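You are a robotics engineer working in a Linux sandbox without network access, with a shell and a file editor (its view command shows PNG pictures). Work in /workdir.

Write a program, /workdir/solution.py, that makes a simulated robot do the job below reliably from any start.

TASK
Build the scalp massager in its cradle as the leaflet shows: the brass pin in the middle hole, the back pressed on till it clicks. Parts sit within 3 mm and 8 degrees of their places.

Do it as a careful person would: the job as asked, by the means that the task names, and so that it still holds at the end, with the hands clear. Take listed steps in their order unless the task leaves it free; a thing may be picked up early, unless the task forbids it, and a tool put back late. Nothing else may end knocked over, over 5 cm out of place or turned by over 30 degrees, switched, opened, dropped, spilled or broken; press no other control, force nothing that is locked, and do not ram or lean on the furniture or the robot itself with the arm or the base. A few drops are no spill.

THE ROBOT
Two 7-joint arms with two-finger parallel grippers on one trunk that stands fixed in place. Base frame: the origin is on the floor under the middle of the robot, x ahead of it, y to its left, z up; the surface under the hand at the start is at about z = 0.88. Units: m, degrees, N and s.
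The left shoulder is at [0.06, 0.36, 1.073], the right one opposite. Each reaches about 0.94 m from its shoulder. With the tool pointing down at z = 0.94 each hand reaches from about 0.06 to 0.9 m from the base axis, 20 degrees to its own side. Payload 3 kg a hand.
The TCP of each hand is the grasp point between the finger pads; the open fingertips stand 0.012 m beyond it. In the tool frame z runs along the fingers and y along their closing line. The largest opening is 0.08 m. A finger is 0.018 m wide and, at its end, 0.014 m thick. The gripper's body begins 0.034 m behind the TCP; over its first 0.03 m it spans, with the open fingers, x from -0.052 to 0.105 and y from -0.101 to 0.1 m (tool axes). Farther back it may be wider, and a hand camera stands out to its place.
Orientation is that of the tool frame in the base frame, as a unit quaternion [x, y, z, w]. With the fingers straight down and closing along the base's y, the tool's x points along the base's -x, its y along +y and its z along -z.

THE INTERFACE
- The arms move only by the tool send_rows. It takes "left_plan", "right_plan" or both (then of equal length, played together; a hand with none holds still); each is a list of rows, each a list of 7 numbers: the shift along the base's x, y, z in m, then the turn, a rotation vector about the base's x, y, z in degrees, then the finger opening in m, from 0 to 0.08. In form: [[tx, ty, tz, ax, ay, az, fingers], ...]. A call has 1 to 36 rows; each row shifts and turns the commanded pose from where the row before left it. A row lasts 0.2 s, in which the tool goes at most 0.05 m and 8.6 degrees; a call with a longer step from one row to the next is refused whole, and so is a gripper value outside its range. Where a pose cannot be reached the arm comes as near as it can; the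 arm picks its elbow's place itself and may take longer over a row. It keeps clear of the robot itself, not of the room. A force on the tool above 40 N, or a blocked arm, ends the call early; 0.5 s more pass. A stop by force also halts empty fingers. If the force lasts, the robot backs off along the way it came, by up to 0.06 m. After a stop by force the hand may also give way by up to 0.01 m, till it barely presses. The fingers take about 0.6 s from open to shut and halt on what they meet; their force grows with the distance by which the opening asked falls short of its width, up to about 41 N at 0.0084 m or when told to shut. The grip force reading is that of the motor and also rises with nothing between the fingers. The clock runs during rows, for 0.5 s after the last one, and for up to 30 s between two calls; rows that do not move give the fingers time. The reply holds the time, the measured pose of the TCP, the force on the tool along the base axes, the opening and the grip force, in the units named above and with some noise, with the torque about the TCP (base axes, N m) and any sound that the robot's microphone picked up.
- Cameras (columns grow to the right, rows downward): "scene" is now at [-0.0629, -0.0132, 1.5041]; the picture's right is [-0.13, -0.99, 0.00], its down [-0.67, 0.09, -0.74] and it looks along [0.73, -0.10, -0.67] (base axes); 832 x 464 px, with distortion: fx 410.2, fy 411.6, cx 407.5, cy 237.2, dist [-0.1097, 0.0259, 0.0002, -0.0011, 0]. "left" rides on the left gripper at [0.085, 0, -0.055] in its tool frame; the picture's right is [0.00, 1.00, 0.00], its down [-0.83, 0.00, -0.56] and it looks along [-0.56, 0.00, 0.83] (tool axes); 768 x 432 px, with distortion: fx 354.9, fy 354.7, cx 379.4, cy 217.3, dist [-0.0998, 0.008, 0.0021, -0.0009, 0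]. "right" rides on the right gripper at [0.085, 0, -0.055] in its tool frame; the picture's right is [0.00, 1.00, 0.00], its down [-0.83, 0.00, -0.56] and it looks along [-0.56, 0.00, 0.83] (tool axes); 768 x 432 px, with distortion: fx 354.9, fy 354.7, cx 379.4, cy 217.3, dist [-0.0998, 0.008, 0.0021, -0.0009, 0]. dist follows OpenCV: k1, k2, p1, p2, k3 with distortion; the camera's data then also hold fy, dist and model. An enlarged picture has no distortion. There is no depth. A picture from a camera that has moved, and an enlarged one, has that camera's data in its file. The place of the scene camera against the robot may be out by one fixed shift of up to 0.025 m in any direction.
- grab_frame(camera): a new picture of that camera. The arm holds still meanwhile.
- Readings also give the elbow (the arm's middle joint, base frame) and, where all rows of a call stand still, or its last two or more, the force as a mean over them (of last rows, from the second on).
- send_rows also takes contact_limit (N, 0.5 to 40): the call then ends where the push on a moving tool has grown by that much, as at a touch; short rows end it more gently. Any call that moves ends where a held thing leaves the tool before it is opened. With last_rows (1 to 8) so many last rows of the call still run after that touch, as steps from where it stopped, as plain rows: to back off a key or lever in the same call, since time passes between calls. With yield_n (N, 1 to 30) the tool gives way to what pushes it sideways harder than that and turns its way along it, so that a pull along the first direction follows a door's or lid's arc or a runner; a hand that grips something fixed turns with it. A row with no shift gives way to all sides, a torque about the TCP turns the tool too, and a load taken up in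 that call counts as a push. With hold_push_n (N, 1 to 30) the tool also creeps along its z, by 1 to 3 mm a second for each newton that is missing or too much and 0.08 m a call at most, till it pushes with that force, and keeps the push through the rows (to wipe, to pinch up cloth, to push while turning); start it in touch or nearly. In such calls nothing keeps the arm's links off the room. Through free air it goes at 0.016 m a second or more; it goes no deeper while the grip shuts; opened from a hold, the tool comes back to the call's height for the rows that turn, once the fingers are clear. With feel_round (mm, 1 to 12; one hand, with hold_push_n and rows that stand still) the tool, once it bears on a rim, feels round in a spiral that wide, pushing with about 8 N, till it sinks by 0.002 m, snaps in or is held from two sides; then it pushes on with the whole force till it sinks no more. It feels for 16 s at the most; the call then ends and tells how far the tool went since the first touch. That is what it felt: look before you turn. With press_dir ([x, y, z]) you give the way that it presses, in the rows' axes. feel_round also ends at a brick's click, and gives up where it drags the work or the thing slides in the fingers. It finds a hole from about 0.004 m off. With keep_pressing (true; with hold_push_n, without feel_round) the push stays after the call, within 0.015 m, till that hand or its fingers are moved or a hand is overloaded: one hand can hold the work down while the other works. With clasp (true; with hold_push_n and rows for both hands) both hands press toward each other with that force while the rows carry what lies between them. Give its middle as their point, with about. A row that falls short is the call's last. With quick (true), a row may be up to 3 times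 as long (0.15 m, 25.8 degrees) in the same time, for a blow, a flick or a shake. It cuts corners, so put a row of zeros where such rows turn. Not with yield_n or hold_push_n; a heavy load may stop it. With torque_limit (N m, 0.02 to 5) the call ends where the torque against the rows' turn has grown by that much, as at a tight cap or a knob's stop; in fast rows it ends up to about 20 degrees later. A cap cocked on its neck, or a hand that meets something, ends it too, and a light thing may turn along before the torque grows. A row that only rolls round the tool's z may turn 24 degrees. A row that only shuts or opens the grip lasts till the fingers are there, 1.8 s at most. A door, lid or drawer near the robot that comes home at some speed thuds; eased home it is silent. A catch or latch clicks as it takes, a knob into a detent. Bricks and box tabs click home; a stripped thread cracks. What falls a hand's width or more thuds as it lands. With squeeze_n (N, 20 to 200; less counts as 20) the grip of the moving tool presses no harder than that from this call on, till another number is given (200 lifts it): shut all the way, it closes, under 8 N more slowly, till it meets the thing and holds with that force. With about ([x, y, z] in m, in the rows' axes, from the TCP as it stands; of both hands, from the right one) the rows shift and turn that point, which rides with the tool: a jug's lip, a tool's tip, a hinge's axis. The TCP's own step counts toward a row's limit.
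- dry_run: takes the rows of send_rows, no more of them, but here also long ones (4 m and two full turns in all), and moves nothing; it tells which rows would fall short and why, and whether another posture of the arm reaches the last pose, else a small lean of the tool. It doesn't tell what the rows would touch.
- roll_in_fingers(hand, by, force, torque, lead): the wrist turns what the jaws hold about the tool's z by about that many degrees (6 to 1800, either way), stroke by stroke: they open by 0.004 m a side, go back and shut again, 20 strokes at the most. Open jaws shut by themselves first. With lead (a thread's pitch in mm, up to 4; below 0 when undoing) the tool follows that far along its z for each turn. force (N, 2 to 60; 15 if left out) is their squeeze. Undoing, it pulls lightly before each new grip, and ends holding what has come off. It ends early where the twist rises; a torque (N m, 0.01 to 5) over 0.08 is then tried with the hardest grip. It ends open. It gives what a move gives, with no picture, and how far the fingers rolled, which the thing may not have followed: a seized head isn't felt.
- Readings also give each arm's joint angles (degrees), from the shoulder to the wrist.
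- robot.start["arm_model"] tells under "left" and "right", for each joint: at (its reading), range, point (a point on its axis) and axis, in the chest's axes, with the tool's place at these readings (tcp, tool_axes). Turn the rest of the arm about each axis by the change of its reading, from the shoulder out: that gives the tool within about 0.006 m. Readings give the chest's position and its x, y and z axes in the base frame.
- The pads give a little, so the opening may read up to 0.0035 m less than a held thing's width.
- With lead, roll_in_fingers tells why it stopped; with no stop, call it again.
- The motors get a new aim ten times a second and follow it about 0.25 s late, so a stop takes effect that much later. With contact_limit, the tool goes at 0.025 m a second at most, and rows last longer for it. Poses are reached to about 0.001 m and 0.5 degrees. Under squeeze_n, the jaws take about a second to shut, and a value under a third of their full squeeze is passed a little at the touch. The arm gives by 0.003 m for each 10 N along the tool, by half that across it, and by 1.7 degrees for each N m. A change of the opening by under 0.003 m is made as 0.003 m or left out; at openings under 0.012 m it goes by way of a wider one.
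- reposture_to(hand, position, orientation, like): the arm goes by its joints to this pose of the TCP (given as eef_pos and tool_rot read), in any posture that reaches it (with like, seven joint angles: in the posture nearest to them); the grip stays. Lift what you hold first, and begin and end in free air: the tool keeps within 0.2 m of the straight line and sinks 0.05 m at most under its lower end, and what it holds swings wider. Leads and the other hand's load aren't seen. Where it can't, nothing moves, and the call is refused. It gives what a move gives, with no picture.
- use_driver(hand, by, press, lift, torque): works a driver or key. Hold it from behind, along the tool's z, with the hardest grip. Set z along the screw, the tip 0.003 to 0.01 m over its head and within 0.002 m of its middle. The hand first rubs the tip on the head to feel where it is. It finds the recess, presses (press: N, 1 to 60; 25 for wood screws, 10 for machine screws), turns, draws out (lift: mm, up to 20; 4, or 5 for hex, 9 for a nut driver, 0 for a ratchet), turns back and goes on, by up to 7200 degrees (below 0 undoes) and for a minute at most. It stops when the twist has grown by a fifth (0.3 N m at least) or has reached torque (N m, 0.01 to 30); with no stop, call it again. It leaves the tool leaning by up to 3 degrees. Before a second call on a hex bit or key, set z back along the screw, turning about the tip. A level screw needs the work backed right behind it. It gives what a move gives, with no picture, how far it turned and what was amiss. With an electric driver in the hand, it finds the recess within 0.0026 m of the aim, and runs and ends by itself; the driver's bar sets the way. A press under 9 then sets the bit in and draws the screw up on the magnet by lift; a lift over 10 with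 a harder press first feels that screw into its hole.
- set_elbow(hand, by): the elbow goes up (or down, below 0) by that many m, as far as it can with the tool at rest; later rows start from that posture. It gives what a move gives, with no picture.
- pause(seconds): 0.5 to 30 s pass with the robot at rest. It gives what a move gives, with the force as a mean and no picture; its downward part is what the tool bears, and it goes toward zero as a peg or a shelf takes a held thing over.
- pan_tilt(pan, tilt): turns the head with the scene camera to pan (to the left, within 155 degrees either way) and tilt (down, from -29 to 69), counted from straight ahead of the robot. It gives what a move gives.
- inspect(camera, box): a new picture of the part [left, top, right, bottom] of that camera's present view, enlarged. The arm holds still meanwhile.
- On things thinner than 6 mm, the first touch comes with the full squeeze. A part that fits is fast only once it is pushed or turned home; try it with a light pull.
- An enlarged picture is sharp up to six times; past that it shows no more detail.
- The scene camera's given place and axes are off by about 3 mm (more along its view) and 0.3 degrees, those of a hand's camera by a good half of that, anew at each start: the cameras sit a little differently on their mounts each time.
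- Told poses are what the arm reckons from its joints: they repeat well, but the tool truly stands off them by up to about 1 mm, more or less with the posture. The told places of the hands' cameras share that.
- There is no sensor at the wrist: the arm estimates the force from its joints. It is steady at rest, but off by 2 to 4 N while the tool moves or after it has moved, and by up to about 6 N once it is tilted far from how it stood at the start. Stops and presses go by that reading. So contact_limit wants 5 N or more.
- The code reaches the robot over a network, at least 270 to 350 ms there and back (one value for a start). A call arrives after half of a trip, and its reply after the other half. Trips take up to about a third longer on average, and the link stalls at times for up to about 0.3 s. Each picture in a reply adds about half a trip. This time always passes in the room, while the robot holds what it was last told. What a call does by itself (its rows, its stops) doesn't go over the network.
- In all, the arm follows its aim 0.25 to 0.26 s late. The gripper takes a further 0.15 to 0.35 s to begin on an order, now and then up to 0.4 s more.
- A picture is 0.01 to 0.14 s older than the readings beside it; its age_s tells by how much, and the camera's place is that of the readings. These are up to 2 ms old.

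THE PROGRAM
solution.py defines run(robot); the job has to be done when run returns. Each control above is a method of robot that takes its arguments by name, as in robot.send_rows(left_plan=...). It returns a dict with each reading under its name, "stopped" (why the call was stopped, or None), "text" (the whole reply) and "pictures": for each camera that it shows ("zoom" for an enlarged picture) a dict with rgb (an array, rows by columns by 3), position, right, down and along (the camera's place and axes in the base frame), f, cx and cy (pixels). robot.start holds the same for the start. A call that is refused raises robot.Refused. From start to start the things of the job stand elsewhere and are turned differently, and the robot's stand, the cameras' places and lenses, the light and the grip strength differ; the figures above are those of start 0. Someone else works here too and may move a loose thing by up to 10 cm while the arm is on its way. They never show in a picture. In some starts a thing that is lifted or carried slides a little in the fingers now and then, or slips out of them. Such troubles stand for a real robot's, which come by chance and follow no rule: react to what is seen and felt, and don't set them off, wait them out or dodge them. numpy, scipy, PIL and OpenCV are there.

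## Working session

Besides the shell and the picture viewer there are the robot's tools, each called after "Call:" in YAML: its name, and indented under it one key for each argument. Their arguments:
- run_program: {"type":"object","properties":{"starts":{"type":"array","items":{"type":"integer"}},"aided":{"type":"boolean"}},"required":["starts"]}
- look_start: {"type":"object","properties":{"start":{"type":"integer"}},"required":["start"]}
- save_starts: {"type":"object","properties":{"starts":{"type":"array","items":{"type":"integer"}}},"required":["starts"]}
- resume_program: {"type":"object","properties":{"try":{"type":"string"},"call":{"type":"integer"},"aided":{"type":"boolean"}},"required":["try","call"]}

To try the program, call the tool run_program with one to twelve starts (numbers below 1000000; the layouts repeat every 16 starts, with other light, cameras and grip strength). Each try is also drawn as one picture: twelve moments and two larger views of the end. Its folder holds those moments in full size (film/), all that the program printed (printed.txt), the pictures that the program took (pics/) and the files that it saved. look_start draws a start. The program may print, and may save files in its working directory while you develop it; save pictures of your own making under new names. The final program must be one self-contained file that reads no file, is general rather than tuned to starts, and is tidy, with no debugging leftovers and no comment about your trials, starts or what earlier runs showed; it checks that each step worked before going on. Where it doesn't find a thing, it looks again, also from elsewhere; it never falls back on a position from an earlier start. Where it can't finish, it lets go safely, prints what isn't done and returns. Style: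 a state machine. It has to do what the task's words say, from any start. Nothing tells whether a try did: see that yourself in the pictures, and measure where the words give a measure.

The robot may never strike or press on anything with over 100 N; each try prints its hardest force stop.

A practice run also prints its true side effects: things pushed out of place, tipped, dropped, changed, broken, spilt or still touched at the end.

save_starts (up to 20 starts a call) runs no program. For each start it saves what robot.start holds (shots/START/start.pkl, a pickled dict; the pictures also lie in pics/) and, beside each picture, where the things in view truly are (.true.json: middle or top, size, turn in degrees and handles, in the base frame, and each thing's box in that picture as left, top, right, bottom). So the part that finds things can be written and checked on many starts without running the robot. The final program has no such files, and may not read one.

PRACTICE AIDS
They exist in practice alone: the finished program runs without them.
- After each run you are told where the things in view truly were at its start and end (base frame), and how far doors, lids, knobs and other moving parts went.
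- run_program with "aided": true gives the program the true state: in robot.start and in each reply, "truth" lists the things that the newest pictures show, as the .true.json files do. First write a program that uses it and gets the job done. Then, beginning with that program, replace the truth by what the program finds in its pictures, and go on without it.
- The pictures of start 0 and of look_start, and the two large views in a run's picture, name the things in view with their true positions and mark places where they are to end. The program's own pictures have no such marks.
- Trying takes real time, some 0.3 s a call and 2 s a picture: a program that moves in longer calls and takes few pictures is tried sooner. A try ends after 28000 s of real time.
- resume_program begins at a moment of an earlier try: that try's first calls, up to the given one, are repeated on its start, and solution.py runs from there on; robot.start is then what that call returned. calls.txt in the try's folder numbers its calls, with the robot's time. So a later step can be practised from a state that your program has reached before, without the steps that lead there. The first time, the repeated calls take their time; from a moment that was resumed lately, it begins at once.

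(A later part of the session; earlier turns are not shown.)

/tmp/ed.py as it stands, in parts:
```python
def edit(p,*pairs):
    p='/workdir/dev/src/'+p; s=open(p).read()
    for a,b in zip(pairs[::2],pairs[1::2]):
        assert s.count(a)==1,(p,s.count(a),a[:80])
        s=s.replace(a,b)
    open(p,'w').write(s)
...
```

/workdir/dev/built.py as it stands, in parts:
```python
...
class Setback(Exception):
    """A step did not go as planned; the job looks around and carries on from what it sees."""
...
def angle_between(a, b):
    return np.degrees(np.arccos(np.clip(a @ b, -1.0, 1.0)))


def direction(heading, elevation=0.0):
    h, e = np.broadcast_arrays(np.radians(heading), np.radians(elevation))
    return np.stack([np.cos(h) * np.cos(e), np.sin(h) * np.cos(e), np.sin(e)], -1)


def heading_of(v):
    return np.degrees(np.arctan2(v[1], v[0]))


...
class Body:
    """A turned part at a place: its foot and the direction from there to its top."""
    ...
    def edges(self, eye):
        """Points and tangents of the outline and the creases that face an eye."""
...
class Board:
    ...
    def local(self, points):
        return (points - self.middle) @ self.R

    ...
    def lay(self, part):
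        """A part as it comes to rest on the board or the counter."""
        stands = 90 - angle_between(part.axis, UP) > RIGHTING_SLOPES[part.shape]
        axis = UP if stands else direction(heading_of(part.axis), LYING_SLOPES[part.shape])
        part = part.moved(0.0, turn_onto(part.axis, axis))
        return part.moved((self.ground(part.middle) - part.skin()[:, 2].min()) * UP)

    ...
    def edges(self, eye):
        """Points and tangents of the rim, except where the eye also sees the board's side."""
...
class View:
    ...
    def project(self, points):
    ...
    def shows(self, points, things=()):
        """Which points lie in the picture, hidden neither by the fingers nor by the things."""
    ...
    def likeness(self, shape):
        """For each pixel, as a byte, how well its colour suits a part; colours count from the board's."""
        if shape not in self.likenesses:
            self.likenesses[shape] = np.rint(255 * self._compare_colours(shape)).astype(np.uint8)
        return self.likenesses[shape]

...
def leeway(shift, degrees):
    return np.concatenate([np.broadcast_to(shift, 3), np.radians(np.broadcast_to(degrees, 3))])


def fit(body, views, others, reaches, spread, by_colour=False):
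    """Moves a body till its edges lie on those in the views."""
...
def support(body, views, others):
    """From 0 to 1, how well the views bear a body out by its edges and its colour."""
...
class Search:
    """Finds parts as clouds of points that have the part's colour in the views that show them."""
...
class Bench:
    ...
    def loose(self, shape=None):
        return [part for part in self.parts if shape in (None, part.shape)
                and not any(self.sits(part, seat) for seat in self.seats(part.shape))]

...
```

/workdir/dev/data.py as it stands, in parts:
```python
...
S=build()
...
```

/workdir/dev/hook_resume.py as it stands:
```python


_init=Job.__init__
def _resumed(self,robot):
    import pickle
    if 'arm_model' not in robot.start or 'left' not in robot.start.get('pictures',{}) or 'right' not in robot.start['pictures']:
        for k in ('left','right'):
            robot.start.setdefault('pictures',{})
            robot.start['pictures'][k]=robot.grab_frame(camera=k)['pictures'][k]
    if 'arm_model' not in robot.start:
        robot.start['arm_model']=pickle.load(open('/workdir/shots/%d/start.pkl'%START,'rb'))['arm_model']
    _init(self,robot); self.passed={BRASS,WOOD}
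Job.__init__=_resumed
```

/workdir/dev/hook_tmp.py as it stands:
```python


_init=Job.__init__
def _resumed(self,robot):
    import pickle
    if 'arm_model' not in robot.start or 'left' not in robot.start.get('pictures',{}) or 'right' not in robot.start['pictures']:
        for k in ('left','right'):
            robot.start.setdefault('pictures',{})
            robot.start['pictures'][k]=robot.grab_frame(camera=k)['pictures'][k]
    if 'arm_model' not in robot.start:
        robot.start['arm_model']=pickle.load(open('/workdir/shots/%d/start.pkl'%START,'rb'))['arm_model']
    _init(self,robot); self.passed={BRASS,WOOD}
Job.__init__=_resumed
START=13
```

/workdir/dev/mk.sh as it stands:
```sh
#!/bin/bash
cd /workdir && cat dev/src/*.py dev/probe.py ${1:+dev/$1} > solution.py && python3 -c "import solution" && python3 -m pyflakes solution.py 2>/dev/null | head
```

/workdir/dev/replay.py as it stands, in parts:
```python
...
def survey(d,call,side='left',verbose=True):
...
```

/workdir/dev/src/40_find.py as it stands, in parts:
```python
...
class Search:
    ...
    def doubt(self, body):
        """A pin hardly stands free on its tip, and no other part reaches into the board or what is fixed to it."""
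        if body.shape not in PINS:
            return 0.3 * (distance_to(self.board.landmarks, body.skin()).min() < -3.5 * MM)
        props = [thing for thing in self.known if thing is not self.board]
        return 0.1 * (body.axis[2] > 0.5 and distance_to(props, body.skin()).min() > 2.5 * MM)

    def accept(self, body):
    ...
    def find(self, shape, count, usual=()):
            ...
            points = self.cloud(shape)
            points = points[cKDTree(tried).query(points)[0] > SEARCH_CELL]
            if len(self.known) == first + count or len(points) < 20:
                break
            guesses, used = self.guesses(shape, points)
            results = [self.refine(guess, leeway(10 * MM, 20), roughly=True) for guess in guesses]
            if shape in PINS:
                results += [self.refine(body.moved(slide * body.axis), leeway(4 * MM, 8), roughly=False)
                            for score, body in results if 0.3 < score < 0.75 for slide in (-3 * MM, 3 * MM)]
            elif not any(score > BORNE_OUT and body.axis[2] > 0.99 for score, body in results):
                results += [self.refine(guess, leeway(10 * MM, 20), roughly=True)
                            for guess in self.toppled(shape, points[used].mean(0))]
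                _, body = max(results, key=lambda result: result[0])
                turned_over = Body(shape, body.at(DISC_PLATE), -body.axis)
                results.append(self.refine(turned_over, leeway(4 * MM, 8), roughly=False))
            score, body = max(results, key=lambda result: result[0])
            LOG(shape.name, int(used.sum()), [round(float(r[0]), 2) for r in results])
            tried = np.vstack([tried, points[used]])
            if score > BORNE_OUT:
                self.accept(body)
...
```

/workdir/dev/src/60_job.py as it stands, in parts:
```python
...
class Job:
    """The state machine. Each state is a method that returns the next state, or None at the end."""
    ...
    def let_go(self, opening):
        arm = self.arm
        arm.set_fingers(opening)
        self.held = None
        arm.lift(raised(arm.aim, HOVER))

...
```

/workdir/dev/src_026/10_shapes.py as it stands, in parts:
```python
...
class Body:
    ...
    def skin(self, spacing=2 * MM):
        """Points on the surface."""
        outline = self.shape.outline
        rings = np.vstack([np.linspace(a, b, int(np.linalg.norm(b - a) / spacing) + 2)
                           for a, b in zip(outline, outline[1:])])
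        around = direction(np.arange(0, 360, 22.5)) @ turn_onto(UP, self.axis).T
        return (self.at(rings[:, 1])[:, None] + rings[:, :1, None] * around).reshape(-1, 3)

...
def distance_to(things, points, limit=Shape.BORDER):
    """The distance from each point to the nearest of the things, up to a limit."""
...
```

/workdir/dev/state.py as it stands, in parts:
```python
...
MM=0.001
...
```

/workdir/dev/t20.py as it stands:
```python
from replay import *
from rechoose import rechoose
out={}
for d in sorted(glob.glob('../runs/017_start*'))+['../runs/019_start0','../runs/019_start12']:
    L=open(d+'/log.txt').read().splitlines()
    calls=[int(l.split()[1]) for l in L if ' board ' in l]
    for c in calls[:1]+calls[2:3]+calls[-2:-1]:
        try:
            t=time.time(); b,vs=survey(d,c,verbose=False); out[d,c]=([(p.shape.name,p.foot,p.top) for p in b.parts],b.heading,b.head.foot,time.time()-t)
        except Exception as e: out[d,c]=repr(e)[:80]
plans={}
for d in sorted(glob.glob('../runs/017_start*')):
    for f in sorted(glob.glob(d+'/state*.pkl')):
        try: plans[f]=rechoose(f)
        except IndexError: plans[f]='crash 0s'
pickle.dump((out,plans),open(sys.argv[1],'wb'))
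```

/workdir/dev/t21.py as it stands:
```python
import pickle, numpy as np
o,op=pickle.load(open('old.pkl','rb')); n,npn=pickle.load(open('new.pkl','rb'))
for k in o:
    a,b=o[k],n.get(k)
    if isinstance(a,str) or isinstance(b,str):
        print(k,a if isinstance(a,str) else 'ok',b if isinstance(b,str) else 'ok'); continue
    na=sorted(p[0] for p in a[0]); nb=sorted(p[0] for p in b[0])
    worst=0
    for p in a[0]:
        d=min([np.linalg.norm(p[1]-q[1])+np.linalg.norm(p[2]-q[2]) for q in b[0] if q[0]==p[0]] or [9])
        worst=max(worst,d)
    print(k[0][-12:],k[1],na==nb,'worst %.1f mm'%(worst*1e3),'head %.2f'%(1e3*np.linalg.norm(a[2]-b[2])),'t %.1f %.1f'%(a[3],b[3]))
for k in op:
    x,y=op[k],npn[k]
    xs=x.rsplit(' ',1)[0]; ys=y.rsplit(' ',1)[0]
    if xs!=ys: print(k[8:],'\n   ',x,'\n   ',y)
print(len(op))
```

```bash
cd /workdir/dev && cat replay.py pic.py mont.py; sed -n 1,140p src/10_shapes.py; ls ../runs/030_start333/pics | head -80 | tr '\n' ' '
```

```text
from state import *
import re, ast, os
from pic import pics
from PIL import Image
def readings_at(d):
    out={}; cur={}
    for l in open(d+'/detail.txt'):
        if ' CALL ' in l:
            for m in re.finditer(r'((?:left|right)_(?:eef_pos|tool_rot|grip_width|joint angles)): (\[[^\]]*\]|[-0-9.]+)',l): cur[m[1]]=ast.literal_eval(m[2])
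            out[int(l.split()[1])]=dict(cur)
    return out
def view(d,call,arm,P=None,RD=None):
    P=P or pics(d); RD=RD or readings_at(d); f=P[call]; pic=json.load(open(f[:-3]+'json')); pic['rgb']=np.array(Image.open(f).convert('RGB'))
    arm.readings=RD[call]; return S.View(pic,arm)
def survey(d,call,side='left',verbose=True):
    P=pics(d); RD=readings_at(d)
    first=max(int(l.split()[1]) for l in open(d+'/log.txt') if '> survey' in l and int(l.split()[1])<call)
    side=P[call].split('_')[-1][:-4]; arm=FakeArm(side); vs=[view(d,c,arm,P,RD) for c in sorted(P) if first<c<=call]
    board=S.Board(*pickle.load(open(sorted(glob.glob(d+'/state*.pkl'))[0],'rb'))['board'])
    job=S.Job.__new__(S.Job); job.arm=arm; job.board=board; job.bench=True; job.in_doubt=False; job.clicked=False; job.passed={S.BRASS,S.WOOD,S.DISC}
    job.take_views=lambda *p: vs
    S.LOG=(lambda *a,**k: print('  ',*a) if not any(isinstance(x,str) and x in ('usual','board') for x in a) else None) if verbose else (lambda *a,**k: None)
    job.survey(); return job.bench,vs
if __name__=='__main__':
    for call in sys.argv[2:]:
        t=time.time(); b,vs=survey(sys.argv[1],int(call))
        print(call,'%.1fs'%(time.time()-t),len(b.parts),[(p.shape.name[:4],tuple((b.board.local(p.middle)/MM).round()),round(S.heading_of(p.axis)),round(90-S.angle_between(p.axis,S.UP))) for p in b.loose()].__repr__().replace('np.float64',''))
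import sys,glob,re,os
def pics(d):
    calls=[int(l.split()[0]) for l in open(d+'/calls.txt') if re.search('grab_frame|inspect',l)]
    files=[f for f in sorted(glob.glob(d+'/pics/*.png'),key=lambda f:int(os.path.basename(f).split('_')[0])) if not os.path.basename(f).startswith('000_')]
    if len(calls)!=len(files):
        calls=[int(l.split()[1]) for l in open(d+'/detail.txt') if re.search('CALL (grab_frame|inspect)',l)]; files=files[-len(calls):]
    assert len(calls)==len(files),(len(calls),len(files))
    return dict(zip(calls,files))
if __name__=='__main__':
    m=pics(sys.argv[1]); print(*[m[max(c for c in m if c<=int(a))] for a in sys.argv[2:]])
import sys, cv2, numpy as np
out=sys.argv[1]; cols=int(sys.argv[2]); sc=float(sys.argv[3]); fs=sys.argv[4:]
ims=[cv2.imread(f) for f in fs]
H=max(i.shape[0] for i in ims); W=max(i.shape[1] for i in ims)
tiles=[]
for f,i in zip(fs,ims):
    t=np.zeros((H,W,3),np.uint8); t[:i.shape[0],:i.shape[1]]=i
    t=cv2.resize(t,None,fx=sc,fy=sc,interpolation=cv2.INTER_AREA)
    cv2.putText(t,f.split('/')[-1][:-4],(4,14),0,0.5,(0,255,255),1); tiles.append(t)
while len(tiles)%cols: tiles.append(tiles[0]*0)
cv2.imwrite(out,np.vstack([np.hstack(tiles[k:k+cols]) for k in range(0,len(tiles),cols)]))
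# ---------------------------------------------------------------------------------- the parts

class Shape:
    """A turned part. The outline runs from the foot to the top, as (radius, height) in mm."""
    CELL = 0.2 * MM
    BORDER = 12 * MM

    def __init__(self, name, outline, creases=()):
        self.name = name
        self.outline = np.array(outline, float) * MM
        self.creases = set(creases)
        self.radius, self.length = self.outline.max(0)
        step = unit(np.diff(self.outline, axis=0))
        self.normals = np.column_stack([step[:, 1], -step[:, 0]])
        self.field = self._distance_field()

    def _distance_field(self):
        size = np.ceil((self.outline.max(0) + [self.BORDER, 2 * self.BORDER]) / self.CELL).astype(int)
        spots = np.moveaxis(np.indices(size), 0, -1) * self.CELL - [0, self.BORDER]
        nearest = np.full(size, np.inf)
        inside = np.zeros(size, bool)
        for a, b in zip(self.outline, self.outline[1:]):
            share = np.clip((spots - a) @ (b - a) / ((b - a) @ (b - a)), 0, 1)
            nearest = np.minimum(nearest, np.linalg.norm(spots - a - share[..., None] * (b - a), axis=-1))
            if a[1] != b[1]:
                crossing = a[0] + (spots[..., 1] - a[1]) * (b[0] - a[0]) / (b[1] - a[1])
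                inside ^= ((a[1] > spots[..., 1]) != (b[1] > spots[..., 1])) & (spots[..., 0] < crossing)
        return np.where(inside, -nearest, nearest).astype(np.float32)

    def distance(self, radius, height):
        row = np.minimum(radius / self.CELL + 0.5, self.field.shape[0] - 1).astype(int)
        column = np.clip((height + self.BORDER) / self.CELL + 0.5, 0, self.field.shape[1] - 1).astype(int)
        return self.field[row, column]


def pin_shape(name, length):
    neck = length - 10
    return Shape(name, [(0, 0), (2.1, 0.6), (3.6, 4), (4.5, neck - 11), (4.5, neck), (7, neck),
                        (7, length - 1), (6, length), (0, length)], creases=(5, 6))


WOOD = pin_shape("wooden pin", 44)
BRASS = pin_shape("brass pin", 38)
DISC = Shape("pressure disc", [(0, 0), (34, 0), (35, 1), (35, 5), (5.8, 5), (5.8, 18), (5, 19), (0, 19)],
             creases=(3, 5))
BACK = Shape("back", [(0, 0), (34, 0), (36, 3), (36, 8), (40, 8), (40, 11), (30, 17.5), (12.3, 21), (12.3, 31),
                      (16.6, 37), (18, 48), (13, 53.4), (0, 54)], creases=(5,))
HEAD = Shape("head", [(0, 0), (40, 0), (40, 31), (37, 31), (36, 8), (0, 8)], creases=(2, 3))
CRADLE = Shape("cradle", [(36, 0), (49, 0), (49, 41), (42, 41), (36, 36), (36, 0)], creases=(2, 3))
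STAND = Shape("stand", [(5, 0), (14, 0), (14, 21), (5, 21), (5, 0)], creases=(2, 3))
PINS = (BRASS, WOOD)

BOARD_HALF = np.array([150, 210]) * MM
BOARD_THICKNESS = 12 * MM
STAND_PLACES = np.array([(-90, 110), (-30, 110), (30, 110), (-90, 165), (-30, 165), (30, 165), (90, 165)]) * MM
HEAD_LIFT = 32 * MM
HEAD_FLOOR = 8 * MM
HOLE_CIRCLE = 24 * MM
PIN_HEAD = 10 * MM
DISC_PLATE = 5 * MM

# Slopes of a part's axis: as it lies on its side, and above which it falls onto its foot when it is let go.
LYING_SLOPES = {BRASS: 7.0, WOOD: 7.0, DISC: -65.0, BACK: -31.0}
RIGHTING_SLOPES = {BRASS: np.inf, WOOD: np.inf, DISC: 18.0, BACK: 45.0}


class Body:
    """A turned part at a place: its foot and the direction from there to its top."""

    def __init__(self, shape, foot, axis=UP):
        self.shape = shape
        self.foot = np.array(foot, float)
        self.axis = unit(np.array(axis, float))

    def at(self, height):
        return self.foot + np.multiply.outer(height, self.axis)

    @property
    def middle(self):
        return self.at(self.shape.length / 2)

    @property
    def top(self):
        return self.at(self.shape.length)

    @property
    def is_toppled(self):
        return self.shape not in PINS and self.axis[2] < 0.8

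    def moved(self, shift, turn=np.eye(3)):
        """The body turned about its middle and shifted."""
        axis = turn @ self.axis
        return Body(self.shape, self.middle + shift - axis * self.shape.length / 2, axis)

    def offset_from(self, other):
        return max(np.linalg.norm(self.foot - other.foot), np.linalg.norm(self.top - other.top))

    def into(self, pose):
        return Body(self.shape, (self.foot - pose.p) @ pose.R, self.axis @ pose.R)

    def out_of(self, pose):
        return Body(self.shape, pose.p + pose.R @ self.foot, pose.R @ self.axis)

    def bounds(self):
        spread = self.shape.radius * np.sqrt(np.maximum(1 - self.axis ** 2, 0))
        return np.minimum(self.foot, self.top) - spread, np.maximum(self.foot, self.top) + spread

    def distance(self, points):
        offset = points - self.foot
        height = offset @ self.axis
        radius = np.sqrt(np.maximum(np.einsum("...i,...i", offset, offset) - height ** 2, 0))
        return self.shape.distance(radius, height)

    def skin(self, spacing=2 * MM):
        """Points on the surface."""
        outline = self.shape.outline
        rings = np.vstack([np.linspace(a, b, int(np.linalg.norm(b - a) / spacing) + 2)
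                           for a, b in zip(outline, outline[1:])])
        around = direction(np.arange(0, 360, 22.5)) @ turn_onto(UP, self.axis).T
        return (self.at(rings[:, 1])[:, None] + rings[:, :1, None] * around).reshape(-1, 3)

    def edges(self, eye):
        """Points and tangents of the outline and the creases that face an eye."""
        shape = self.shape
        eye_height = (eye - self.foot) @ self.axis
        sideways = eye - self.at(eye_height)
        eye_radius = np.linalg.norm(sideways)
        toward = sideways / eye_radius
        across = np.cross(self.axis, toward)
        points, tangents = [], []
        for i, ((r, h), (r2, h2), (nr, nh)) in enumerate(zip(shape.outline, shape.outline[1:], shape.normals)):
            cosine = (r + nh / nr * (h - eye_height)) / eye_radius if nr > 1e-6 else 2.0
            if abs(cosine) < 1:
                count = max(1, int(np.hypot(r2 - r, h2 - h) / (1.5 * MM)))
                share = (np.arange(count)[:, None] + 0.5) / count
                for side in (1, -1):
                    out = cosine * toward + side * np.sqrt(1 - cosine ** 2) * across
                    run = (r2 - r) * out + (h2 - h) * self.axis
                    points.append(self.at(h) + r * out + share * run)
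                    tangents.append(np.tile(unit(run), (count, 1)))
069_left.json 069_left.png 070_right.json 070_right.png 072_scene.json 072_scene.png 081_scene.json 081_scene.png 083_left.json 083_left.png 086_left.json 086_left.png 088_left.json 088_left.png 092_left.json 092_left.png 095_left.json 095_left.png 097_left.json 097_left.png 100_left.json 100_left.png 102_left.json 102_left.png 104_left.json 104_left.png 107_left.json 107_left.png 110_left.json 110_left.png 117_left.json 117_left.png 119_left.json 119_left.png 121_left.json 121_left.png 124_left.json 124_left.png 126_left.json 126_left.png 128_left.json 128_left.png 130_left.json 130_left.png 133_left.json 133_left.png 135_left.json 135_left.png 137_left.json 137_left.png 140_left.json 140_left.png 150_left.json 150_left.png 152_left.json 152_left.png 154_left.json 154_left.png 156_left.json 156_left.png 159_left.json 159_left.png 161_left.json 161_left.png 163_left.json 163_left.png 165_left.json 165_left.png 167_left.json 167_left.png 170_left.json 170_left.png 172_left.json 172_left.png 175_left.json 175_left.png 181_zoom.json 181_zoom.png 191_left.json 191_left.png 
```

```bash
cd /workdir/dev && cat state.py | head -40; cat > t22.py <<'E'
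from replay import *
import cv2
d='../runs/030_start333'
b,vs=survey(d,int(sys.argv[1]))
print([(p.shape.name,(b.board.local(p.middle)/MM).round(),round(S.heading_of(p.axis)),round(90-S.angle_between(p.axis,S.UP))) for p in b.loose(S.BRASS)])
pin=b.loose(S.BRASS)[0]
at=np.array([0.443,-0.222,0.886]); tiles=[]
for v in vs:
    if not v.shows(at[None])[0]: continue
    c=v.project(at[None])[0]; r=int(0.035*v.focal[0]/np.linalg.norm(at-v.eye)); k=120/r
    M=np.float32([[k,0,120-k*c[0]],[0,k,120-k*c[1]]])
    a=cv2.warpAffine(v.rgb[...,::-1],M,(240,240),flags=cv2.INTER_CUBIC); a=np.clip(a*1.5,0,255).astype(np.uint8)
    l=cv2.warpAffine(v.likeness(S.BRASS),M,(240,240))[...,None].repeat(3,2)
    for p in (v.project(pin.edges(v.eye)[0])-c)*k+120: cv2.circle(l,(int(p[0]),int(p[1])),1,(0,0,255),-1)
    tiles.append(np.vstack([a,l]))
while len(tiles)%6: tiles.append(tiles[0]*0)
cv2.imwrite('m0.png',np.vstack([np.hstack(tiles[k:k+6]) for k in range(0,len(tiles),6)]))
E
python3 t22.py 60
```

```text
from data import *
import time
np.set_printoptions(precision=1,suppress=True,linewidth=170)
MM=0.001
def state(f):
    d=pickle.load(open(f,'rb')); board=S.Board(*d['board'])
    cl=S.Clutter.__new__(S.Clutter); cl.board,cl.height,cl.field=board,board.counter+24*MM,d['clutter']
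    pad=int(round(2*cl.HALF[0]/cl.CELL)-len(cl.field))//2; cl.field=np.pad(cl.field,((pad,pad),(0,0)),mode='edge')
    sh={s.name:s for s in (S.WOOD,S.BRASS,S.DISC,S.BACK)}
    bench=S.Bench(board,cl,S.Body(S.HEAD,*d['head']),d['heading'],[S.Body(sh[n],f,a) for n,f,a in d['parts']])
    r=types.SimpleNamespace(start={'arm_model':d['model'],'chest position':d['chest'],'pictures':{'left':None,'right':None}})
    return bench,{s:S.Arm(r,s,d['readings']) for s in ('left','right')}
def desc(m): return 'None' if m is None else f'{S.attitude_angles(m.pose.R).round()} o{m.opening*1e3:.0f} c{m.clearance*1e3:.1f} J {np.degrees(m.joints).round()}'
   back 2238 [0.75, 0.74]
   pressure disc 10439 [0.89, 0.89]
   brass pin 192 [0.26, 0.59, 0.12, 0.25, 0.44, 0.54, 0.6, 0.56, 0.59, 0.39, 0.35, 0.41]
   wooden pin 191 [0.84, 0.47, 0.42, 0.43]
   head support 0.89 [-0.  -0.1 31.9] [-0.  0.  1.]
[('brass pin', array([-230., -159.,    2.]), -94, -43)]
```

View /workdir/dev/m0.png

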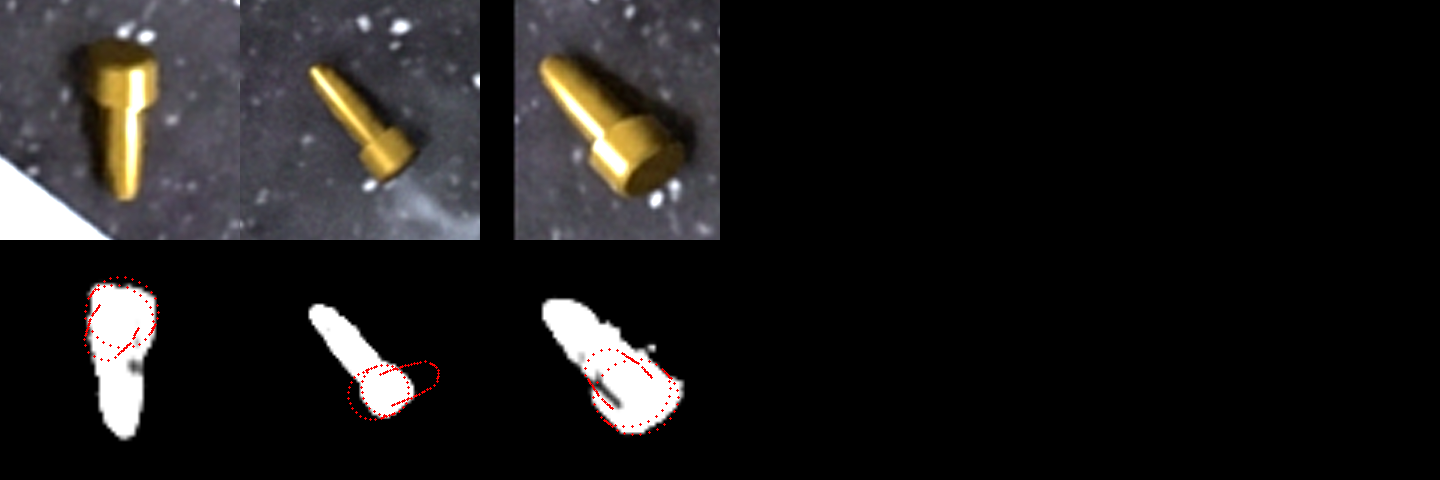

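```bash
cd /workdir/dev && cat > t23.py <<'E'
from replay import *
import cv2
d='../runs/030_start333'
orig=S.Search.refine
def refine(self,guess,spread,roughly):
    s,b=orig(self,guess,spread,roughly)
    if b.shape is S.BRASS: print('   ',roughly,round(s,2),(self.board.local(b.middle)/MM).round(),round(S.heading_of(b.axis)),round(90-S.angle_between(b.axis,S.UP)),'from',(self.board.local(guess.middle)/MM).round(),round(S.heading_of(guess.axis)),round(90-S.angle_between(guess.axis,S.UP)))
    return s,b
S.Search.refine=refine
for call in (34,60):
  b,vs=survey(d,call)
  at=np.array([0.443,-0.222,0.886])
  for h in (7,187):
    g=S.Body(S.BRASS,at-S.direction(h,7)*0.019,S.direction(h,7))
    g=S.fit(g,vs,[],(2.5,2,1.5,1.5),S.leeway(2*MM,5))
    print(h,round(S.support(g,vs,[]),2),[round(S.support(g,[v],[]),2) for v in vs],(b.board.local(g.middle)/MM).round(),round(S.heading_of(g.axis)),round(90-S.angle_between(g.axis,S.UP)))
    print('   each', [ (round(S.support(f,[v],[]),2),((f.middle-g.middle)/MM).round(1)) for v in vs if v.shows(at[None])[0] for f in [S.fit(g,[v],[],(2.5,2,1.5,1.5),S.leeway(2*MM,2))]])
E
python3 t23.py
```

```text
   back 2291 [0.75, 0.75]
   pressure disc 10348 [0.89, 0.89]
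    True 0.17 [-229. -158.    5.] 88 41 from [-230. -157.    4.] 84 45
    True 0.57 [-231. -159.    1.] -95 -43 from [-230. -157.    4.] -96 -45
    True 0.17 [-231. -158.    5.] 111 84 from [-230. -157.    7.] 0 90
    True 0.35 [-230. -159.    7.] -94 -84 from [-230. -157.    7.] -180 -90
    True 0.45 [-240. -168.   -7.] 2 -5 from [-239. -168.   -7.] 0 0
    True 0.47 [-239. -168.   -8.] 178 -5 from [-239. -168.   -7.] -180 0
    False 0.56 [-231. -159.    1.] -94 -42 from [-231. -157.    3.] -95 -43
    False 0.57 [-231. -162.   -1.] -95 -43 from [-231. -162.   -1.] -95 -43
    False 0.35 [-231. -159.    9.] -96 -84 from [-230. -159.   10.] -94 -84
    False 0.27 [-231. -160.    4.] -121 -85 from [-230. -159.    4.] -94 -84
    False 0.57 [-243. -169.   -6.] 8 0 from [-243. -168.   -7.] 2 -5
    False 0.38 [-237. -168.   -7.] 1 -5 from [-238. -168.   -7.] 2 -5
    False 0.33 [-236. -168.   -7.] 178 -7 from [-236. -169.   -7.] 178 -5
    False 0.46 [-241. -168.   -8.] 176 -6 from [-242. -168.   -8.] 178 -5
   brass pin 207 [0.17, 0.57, 0.17, 0.35, 0.45, 0.47, 0.56, 0.57, 0.35, 0.27, 0.57, 0.38, 0.33, 0.46]
   wooden pin 186 [0.84, 0.42, 0.39, 0.34]
   head support 0.89 [-0.  -0.1 31.9] [-0.  0.  1.]
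7 0.62 [-1.0, -1.0, -1.0, -1.0, np.float64(0.63), -1.0, -1.0, np.float64(0.7), np.float64(0.56), -1.0] [-242. -168.   -6.] 8 6
   each [(np.float64(0.66), array([-0.2,  0. ,  0. ])), (np.float64(0.75), array([-0.1, -0.2, -0.4])), (np.float64(0.6), array([-0.1,  0.1, -0. ]))]
187 0.4 [-1.0, -1.0, -1.0, -1.0, np.float64(0.33), -1.0, -1.0, np.float64(0.44), np.float64(0.4), -1.0] [-241. -167.   -6.] -173 7
   each [(np.float64(0.33), array([-0. ,  0.2, -0.1])), (np.float64(0.45), array([-0.2,  0. , -0.1])), (np.float64(0.4), array([ 0.4,  0. , -0.2]))]
   back 2238 [0.75, 0.74]
   pressure disc 10439 [0.89, 0.89]
    True 0.26 [-229. -160.    2.] 98 41 from [-230. -156.    5.] 84 45
    True 0.59 [-230. -159.    1.] -94 -44 from [-230. -156.    5.] -96 -45
    True 0.12 [-231. -158.    5.] 119 83 from [-230. -156.    7.] 0 90
    True 0.25 [-230. -159.    6.] -113 -86 from [-230. -156.    7.] -180 -90
    True 0.44 [-241. -169.   -8.] 3 -1 from [-239. -166.   -5.] 0 0
    True 0.54 [-240. -169.   -9.] -177 -13 from [-239. -166.   -5.] -180 0
    False 0.6 [-230. -159.    2.] -94 -43 from [-230. -157.    3.] -94 -44
    False 0.56 [-230. -161.   -0.] -96 -44 from [-230. -162.   -1.] -94 -44
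    False 0.59 [-243. -169.   -8.] 6 4 from [-244. -169.   -8.] 3 -1
    False 0.39 [-237. -169.   -8.] 4 -1 from [-238. -169.   -8.] 3 -1
    False 0.35 [-237. -169.   -9.] -176 -14 from [-237. -169.   -8.] -177 -13
    False 0.41 [-243. -170.  -10.] -178 -15 from [-243. -169.  -10.] -177 -13
   brass pin 192 [0.26, 0.59, 0.12, 0.25, 0.44, 0.54, 0.6, 0.56, 0.59, 0.39, 0.35, 0.41]
   wooden pin 191 [0.84, 0.47, 0.42, 0.43]
   head support 0.89 [-0.  -0.1 31.9] [-0.  0.  1.]
7 0.67 [-1.0, np.float64(0.88), -1.0, -1.0, np.float64(0.68), np.float64(0.7), -1.0, np.float64(0.69), np.float64(0.58), -1.0] [-242. -168.   -7.] 8 7
   each [(np.float64(0.7), array([-0.6,  0. ,  0.2])), (np.float64(0.68), array([ 0.1, -0.2, -0.3])), (np.float64(0.64), array([-0.3,  0.4, -0.2]))]
187 0.38 [-1.0, np.float64(0.15), -1.0, -1.0, np.float64(0.36), np.float64(0.51), -1.0, np.float64(0.38), np.float64(0.31), -1.0] [-241. -167.   -6.] -174 7
   each [(np.float64(0.34), array([-0. , -0.2,  0.2])), (np.float64(0.36), array([-0.1,  0.2, -0.2])), (np.float64(0.35), array([ 0.3, -0.4,  0.2]))]
```

```bash
cd /workdir/dev && python3 - <<'E'
from ed import *
edit('40_find.py','''        """A pin hardly stands free on its tip, and no other part reaches into the board or what is fixed to it."""''',
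'''        """A free pin lies flat or stands on its head; no other part reaches into the board or what is fixed to it."""''',
'''        return 0.1 * (body.axis[2] > 0.5 and distance_to(props, body.skin()).min() > 2.5 * MM)
''','''        needs_prop = abs(body.axis[2]) > 0.5 and body.axis[2] > -0.97
        return 0.15 * (needs_prop and distance_to(props, body.skin()).min() > 2.5 * MM)
''')
E
./mk.sh hook_tmp.py; python3 t22.py 60; python3 t22.py 34; python3 t22.py 91; sed -n 150,230p src/10_shapes.py; grep -n "last_pin\|survey" ../runs/030_start333/log.txt | tail; tail -50 ../runs/030_start333/log.txt | cut -c1-150
```

```text
   back 2238 [0.75, 0.74]
   pressure disc 10439 [0.89, 0.89]
   brass pin 192 [0.21, 0.44, 0.07, 0.25, 0.44, 0.54, 0.45, 0.41, 0.59, 0.39, 0.35, 0.41]
   wooden pin 191 [0.84, 0.47, 0.42, 0.43]
   head support 0.89 [-0.  -0.1 31.9] [-0.  0.  1.]
[('brass pin', array([-243., -169.,   -8.]), 6, 4)]
   back 2291 [0.75, 0.75]
   pressure disc 10348 [0.89, 0.89]
   brass pin 207 [0.12, 0.42, 0.12, 0.35, 0.45, 0.47, 0.41, 0.42, 0.35, 0.27, 0.57, 0.38, 0.33, 0.46]
   wooden pin 186 [0.84, 0.42, 0.39, 0.34]
   head support 0.89 [-0.  -0.1 31.9] [-0.  0.  1.]
[('brass pin', array([-243., -169.,   -6.]), 8, 0)]
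   back 2249 [0.74, 0.74]
   pressure disc 10483 [0.9, 0.9]
   brass pin 173 [0.72, 0.44, 0.52, 0.44, 0.34, 0.37]
   wooden pin 193 [0.84, 0.45, 0.41, 0.39]
   head support 0.89 [-0.  -0.1 31.9] [-0.  0.  1.]
[('brass pin', array([-241., -175.,   -6.]), 0, 7)]
            tangents.append(np.cross(self.axis, out))
        return np.vstack(points), np.vstack(tangents)


class Board:
    """The parts board: the middle of its top face and its heading."""

    def __init__(self, middle, heading):
        self.middle = np.array(middle, float)
        self.heading = heading
        self.R = yaw(heading)
        self.cradle = Body(CRADLE, self.middle)
        self.stands = [Body(STAND, self.place(*spot)) for spot in STAND_PLACES]
        self.landmarks = [self, self.cradle, *self.stands]
        self.height = self.middle[2]
        self.counter = self.height - BOARD_THICKNESS

    def place(self, x, y, z=0.0):
        return self.middle + np.stack(np.broadcast_arrays(x, y, z), -1) @ self.R.T

    def local(self, points):
        return (points - self.middle) @ self.R

    def outside(self, points):
        """How far points lie beyond the board's rim, seen from above."""
        return (np.abs(self.local(points)[..., :2]) - BOARD_HALF).max(-1)

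    def ground(self, points):
        return np.where(self.outside(points) < 0, self.height, self.counter)

    def lay(self, part):
        """A part as it comes to rest on the board or the counter."""
        stands = 90 - angle_between(part.axis, UP) > RIGHTING_SLOPES[part.shape]
        axis = UP if stands else direction(heading_of(part.axis), LYING_SLOPES[part.shape])
        part = part.moved(0.0, turn_onto(part.axis, axis))
        return part.moved((self.ground(part.middle) - part.skin()[:, 2].min()) * UP)

    def levelled(self, part):
        """A part that was seen to lie about flat, as it must truly lie; any other part as it is."""
        laid = self.lay(part)
        return laid if laid.offset_from(part) < 2.2 * MM else part

    def bounds(self):
        spread = np.append(np.abs(self.R[:2, :2]) @ BOARD_HALF, 0)
        return self.middle - spread - BOARD_THICKNESS * UP, self.middle + spread

    def distance(self, points):
        return np.maximum(self.outside(points), points[..., 2] - self.height)

    def edges(self, eye):
        """Points and tangents of the rim, except where the eye also sees the board's side."""
        corners = self.place(*(BOARD_HALF * [(1, 1), (-1, 1), (-1, -1), (1, -1), (1, 1)]).T)
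        points, tangents = [np.zeros((0, 3))], [np.zeros((0, 3))]
        for a, b in zip(corners, corners[1:]):
            if not 0 < np.cross(unit(b - a), UP) @ unit(eye - (a + b) / 2) < 0.3:
                points.append(np.linspace(a, b, 40)[1:-1])
                tangents.append(np.tile(unit(b - a), (38, 1)))
        return np.vstack(points), np.vstack(tangents)


def distance_to(things, points, limit=Shape.BORDER):
    """The distance from each point to the nearest of the things, up to a limit."""
    flat = points.reshape(-1, 3)
    result = np.full(len(flat), limit)
    low, high = flat.min(0, initial=np.inf), flat.max(0, initial=-np.inf)
    columns = np.ascontiguousarray(flat.T)
    for thing in things:
        first, last = thing.bounds()
        first, last = first - limit, last + limit
        if (first > high).any() or (last < low).any():
            continue
        near = np.flatnonzero((columns[2] < last[2]) & (columns[1] > first[1]) & (columns[1] < last[1])
                              & (columns[0] > first[0]) & (columns[0] < last[0]))
        result[near] = np.minimum(result[near], thing.distance(flat[near]))
    return result.reshape(points.shape[:-1])


7:172.7 12 > survey
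26:256.7 38 > survey
47:345.9 68 > survey
168:715.0 201 > survey
200:801.3 230 > survey
872.4 256   brass pin -1.0 [0. 0. 0.]
872.4 256   wooden pin -1.0 [0. 0. 0.]
872.4 256   wooden pin -1.0 [0. 0. 0.]
872.4 256   wooden pin -1.0 [0. 0. 0.]
872.4 256   wooden pin -1.0 [0. 0. 0.]
872.4 256   wooden pin -1.0 [0. 0. 0.]
872.4 256   wooden pin -1.0 [0. 0. 0.]
872.4 256   pressure disc 0.8 [-0.2  0.1 -0.3]
872.4 256 > choose
872.4 256 > plan_grasp
872.4 256 take back [  53. -117.   27.] set_in [145. -30.   0.] 52 8.0 [  26.   56.   20.   64.  -28.   33. -162.]
872.4 256 > pick
878.0 258 hover 0.79 [-0.1  0.1 -0. ] lag [0. 0. 0.]
885.5 260 down 0.0 lag [-0.4 -0.  -0.5] [-0.2 -1.  -0.1]
887.3 261 width 0.0343 [0.1 0.1 0.1]
890.9 262 > set_in
894.6 264 held 0.77 [-0.3  0.2  0.8] [-0.   0.1  0.9]
896.5 265 set [150. -30.  -0.] 12.0 [  11.   27.   25.  100.  -26.   27. -159.] lag [0. 0. 0.]
903.1 267 in 0.0 lag [ 0.9 -0.6  1.6] [-0.5 -1.2  4.1]
903.1 267 > press
906.0 269 press [-0.3 -1.5  3.3] 994.6  None
907.6 270 press [-0.4 -1.4  4.8] 994.6  None
909.3 271 press [-0.4 -1.1  6.3] 994.6  None
911.0 272 press [-0.5 -0.9  7.8] 994.6  None
912.6 273 press [-0.7 -0.6  9.1] 994.5  None
914.3 274 press [-0.9 -0.3 10.6] 994.5  None
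916.0 275 press [-1.2  0.1 12.1] 994.5  None
917.6 276 press [-1.  -1.2 13.3] 994.5  None
919.3 277 press [-1.6  0.6 14.9] 994.4  None
921.0 278 press [ 0.3 -1.  15.5] 994.4  None
922.6 279 press [-1.2  1.  17.1] 994.3  None
924.3 280 press [-1.6  0.1 18.6] 994.3  None
926.0 281 press [-1.5  0.1 18.5] 994.3  None
927.7 282 press [-0.1 -0.3 19.9] 994.3  None
929.3 283    !!  snap
929.3 283 press [-3.4  2.7 22. ] 993.2 snap None
930.6 284 > release
939.9 289 head [ 0.3 -0.5 31.8] 31.0
939.9 289   brass pin -1.0 [0. 0. 0.]
939.9 289   wooden pin -1.0 [0. 0. 0.]
939.9 289   wooden pin -1.0 [0. 0. 0.]
939.9 289   wooden pin -1.0 [0. 0. 0.]
939.9 289   wooden pin -1.0 [0. 0. 0.]
939.9 289   wooden pin -1.0 [0. 0. 0.]
939.9 289   wooden pin -1.0 [0. 0. 0.]
939.9 289   pressure disc -1.0 [0. 0. 0.]
939.9 289   back 0.68 [-0.1  0.   0. ]
939.9 289 > choose
939.9 289 > finish
939.9 289 PRINT The massager is built and its back has clicked home.
```

```bash
cd /workdir/dev && python3 - <<'E'
from ed import *
edit('40_find.py','''                            for score, body in results if 0.3 < score < 0.75 for slide in (-3 * MM, 3 * MM)]
''','''                            for score, body in results if 0.3 < score < 0.75 for slide in (-3 * MM, 3 * MM)]
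                _, body = max(results, key=lambda result: result[0])
                results.append(self.refine(self.board.lay(body), leeway(2 * MM, 5), roughly=False))
''')
E
./mk.sh hook_tmp.py; python3 t22.py 60; python3 t22.py 34; python3 t22.py 91; cp new.pkl old.pkl; sed -i 's/^for d in sorted(glob.glob(.\.\.\/runs\/017_start\*.)):$/for d in []:/' t20.py; timeout 560 python3 t20.py new.pkl; sed -i 's/^for k in op:/for k in npn:/' t21.py; python3 t21.py
```

```text
   back 2238 [0.75, 0.74]
   pressure disc 10439 [0.89, 0.89]
   brass pin 192 [0.21, 0.44, 0.07, 0.25, 0.44, 0.54, 0.45, 0.41, 0.59, 0.39, 0.35, 0.41, 0.63]
   wooden pin 191 [0.84, 0.47, 0.42, 0.43, 0.84]
   head support 0.89 [-0.  -0.1 31.9] [-0.  0.  1.]
[('brass pin', array([-243., -169.,   -6.]), 9, 7)]
   back 2291 [0.75, 0.75]
   pressure disc 10348 [0.89, 0.89]
   brass pin 207 [0.12, 0.42, 0.12, 0.35, 0.45, 0.47, 0.41, 0.42, 0.35, 0.27, 0.57, 0.38, 0.33, 0.46, 0.66]
   wooden pin 186 [0.84, 0.42, 0.39, 0.34, 0.84]
   head support 0.89 [-0.  -0.1 31.9] [-0.  0.  1.]
[('brass pin', array([-242., -169.,   -6.]), 11, 7)]
   back 2249 [0.74, 0.74]
   pressure disc 10483 [0.9, 0.9]
   brass pin 173 [0.72, 0.44, 0.52, 0.44, 0.34, 0.37, 0.73]
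   wooden pin 193 [0.84, 0.45, 0.41, 0.39, 0.84]
   head support 0.89 [-0.  -0.1 31.9] [-0.  0.  1.]
[('brass pin', array([-241., -175.,   -6.]), 0, 7)]
017_start112 16 True worst 0.0 mm head 0.00 t 9.9 9.1
017_start112 162 True worst 0.0 mm head 0.00 t 9.8 9.8
017_start112 136 True worst 0.0 mm head 0.00 t 10.3 9.5
017_start113 16 True worst 0.6 mm head 0.00 t 13.1 13.5
017_start113 69 True worst 0.7 mm head 0.00 t 14.9 14.2
017_start113 295 True worst 0.1 mm head 0.00 t 8.8 8.9
017_start114 17 True worst 0.0 mm head 0.00 t 8.0 7.9
017_start114 163 True worst 0.0 mm head 0.00 t 7.9 7.5
017_start115 16 True worst 0.0 mm head 0.00 t 13.1 12.7
017_start116 15 True worst 0.3 mm head 0.00 t 10.5 11.1
017_start116 162 True worst 0.0 mm head 0.00 t 9.6 8.8
017_start117 16 True worst 0.0 mm head 0.00 t 8.1 8.4
017_start117 151 True worst 0.0 mm head 0.00 t 13.8 14.2
017_start117 271 True worst 0.0 mm head 0.00 t 9.0 8.5
017_start118 16 True worst 0.0 mm head 0.00 t 11.2 10.2
017_start118 69 True worst 0.2 mm head 0.00 t 10.3 9.8
017_start118 217 True worst 0.0 mm head 0.00 t 9.5 8.0
017_start119 16 True worst 0.1 mm head 0.00 t 10.4 9.9
017_start120 15 True worst 0.1 mm head 0.00 t 8.5 8.7
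017_start120 152 True worst 0.0 mm head 0.00 t 15.5 15.8
017_start120 242 True worst 0.0 mm head 0.00 t 8.9 8.6
017_start125 34 True worst 0.0 mm head 0.00 t 23.3 21.9
017_start125 187 True worst 0.0 mm head 0.00 t 15.8 16.0
017_start125 215 True worst 0.0 mm head 0.00 t 8.9 8.7
s/019_start0 14 True worst 0.0 mm head 0.00 t 8.7 9.9
s/019_start0 91 True worst 0.0 mm head 0.00 t 18.9 22.0
s/019_start0 131 True worst 0.0 mm head 0.00 t 18.0 19.5
/019_start12 13 True worst 0.0 mm head 0.00 t 7.7 8.3
/019_start12 101 True worst 0.0 mm head 0.00 t 16.4 17.3
/019_start12 142 True worst 0.0 mm head 0.00 t 16.0 19.5
123
```

```bash
cd /workdir/dev && grep -n " 87[0-9]\.[0-9] s" ../runs/030_start333/calls.txt; (cat hook_resume.py; echo "START=13"; cat <<'E'
_press=Job.press
_first=[True]
def press(self):
    if _first[0]:
        _first[0]=False
        self.let_go(self.move.opening)
        raise Setback("the back did not click")
    return _press(self)
Job.press=press
E
) > hook_tmp2.py; ./mk.sh hook_tmp2.py
```

```text
303:303 870.3 s send_rows
304:304 872.4 s send_rows
305:305 872.8 s grab_frame
306:306 878.0 s send_rows
307:307 878.4 s grab_frame
```

Call:
resume_program:
  try: "030_start333"
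  call: 305

```text
start 333: the program ran to its end; ended at 1598 s after 284 calls; force stops 0; side effects: none; picture: runs/031_start333/film.png
truly, at the start (base frame, m): brass pin middle [0.647, 0.038, 0.898], turned 71.0 degrees; wooden pin middle [0.595, 0.11, 0.914], turned -90.0 degrees; wooden pin middle [0.597, 0.035, 0.897], turned 106.0 degrees; wooden pin middle [0.655, 0.11, 0.914], turned -90.0 degrees; wooden pin middle [0.715, 0.11, 0.914], turned -90.0 degrees; wooden pin middle [0.715, 0.055, 0.914], turned -90.0 degrees; wooden pin middle [0.775, 0.11, 0.914], turned -90.0 degrees; pressure disc middle [0.602, -0.071, 0.901], turned -16.0 degrees; massager back middle [0.738, -0.172, 0.919], turned -156.0 degrees; jar lid middle [0.755, 0.438, 1.252], turned -90.0 degrees; plastic jar middle [0.755, 0.438, 1.188], turned -90.0 degrees; massager head middle [0.685, -0.055, 0.939], turned -90.0 degrees; saucepan middle [0.653, -0.371, 0.922], turned -175.0 degrees; massager parts board middle [0.685, -0.055, 0.906], turned -90.0 degrees; kitchen scale middle [0.59, 0.265, 0.889], turned -88.0 degrees; kitchen scale tare button middle [0.506, 0.207, 0.899], slid to -0.0 (shut 0.0, open 0.002)
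truly, at the end (base frame, m): pressure disc middle [0.686, -0.054, 0.951], turned -20.0 degrees; massager back middle [0.686, -0.055, 0.974], turned -159.0 degrees; kitchen scale tare button middle [0.506, 0.207, 0.899], slid to -0.0 (shut 0.0, open 0.002); kitchen scale middle [0.59, 0.265, 0.889], turned -88.0 degrees; plastic jar middle [0.755, 0.438, 1.188], turned -90.0 degrees; jar lid middle [0.755, 0.438, 1.252], turned -90.0 degrees; saucepan middle [0.653, -0.371, 0.922], turned -175.0 degrees
truly, parts that move: kitchen scale tare button slides from 0 (shut) to 2 (open) mm: -0 at the start, -0 to -0 on the way, -0 at the end; top drawer unit drawer slides from 0 (shut) to 475 (open) mm: 0 at the start, 0 to 0 on the way, 0 at the end
Setback: the hand could not get to the places to look from
Setback: the back did not click
The massager is built and its back has clicked home.
```

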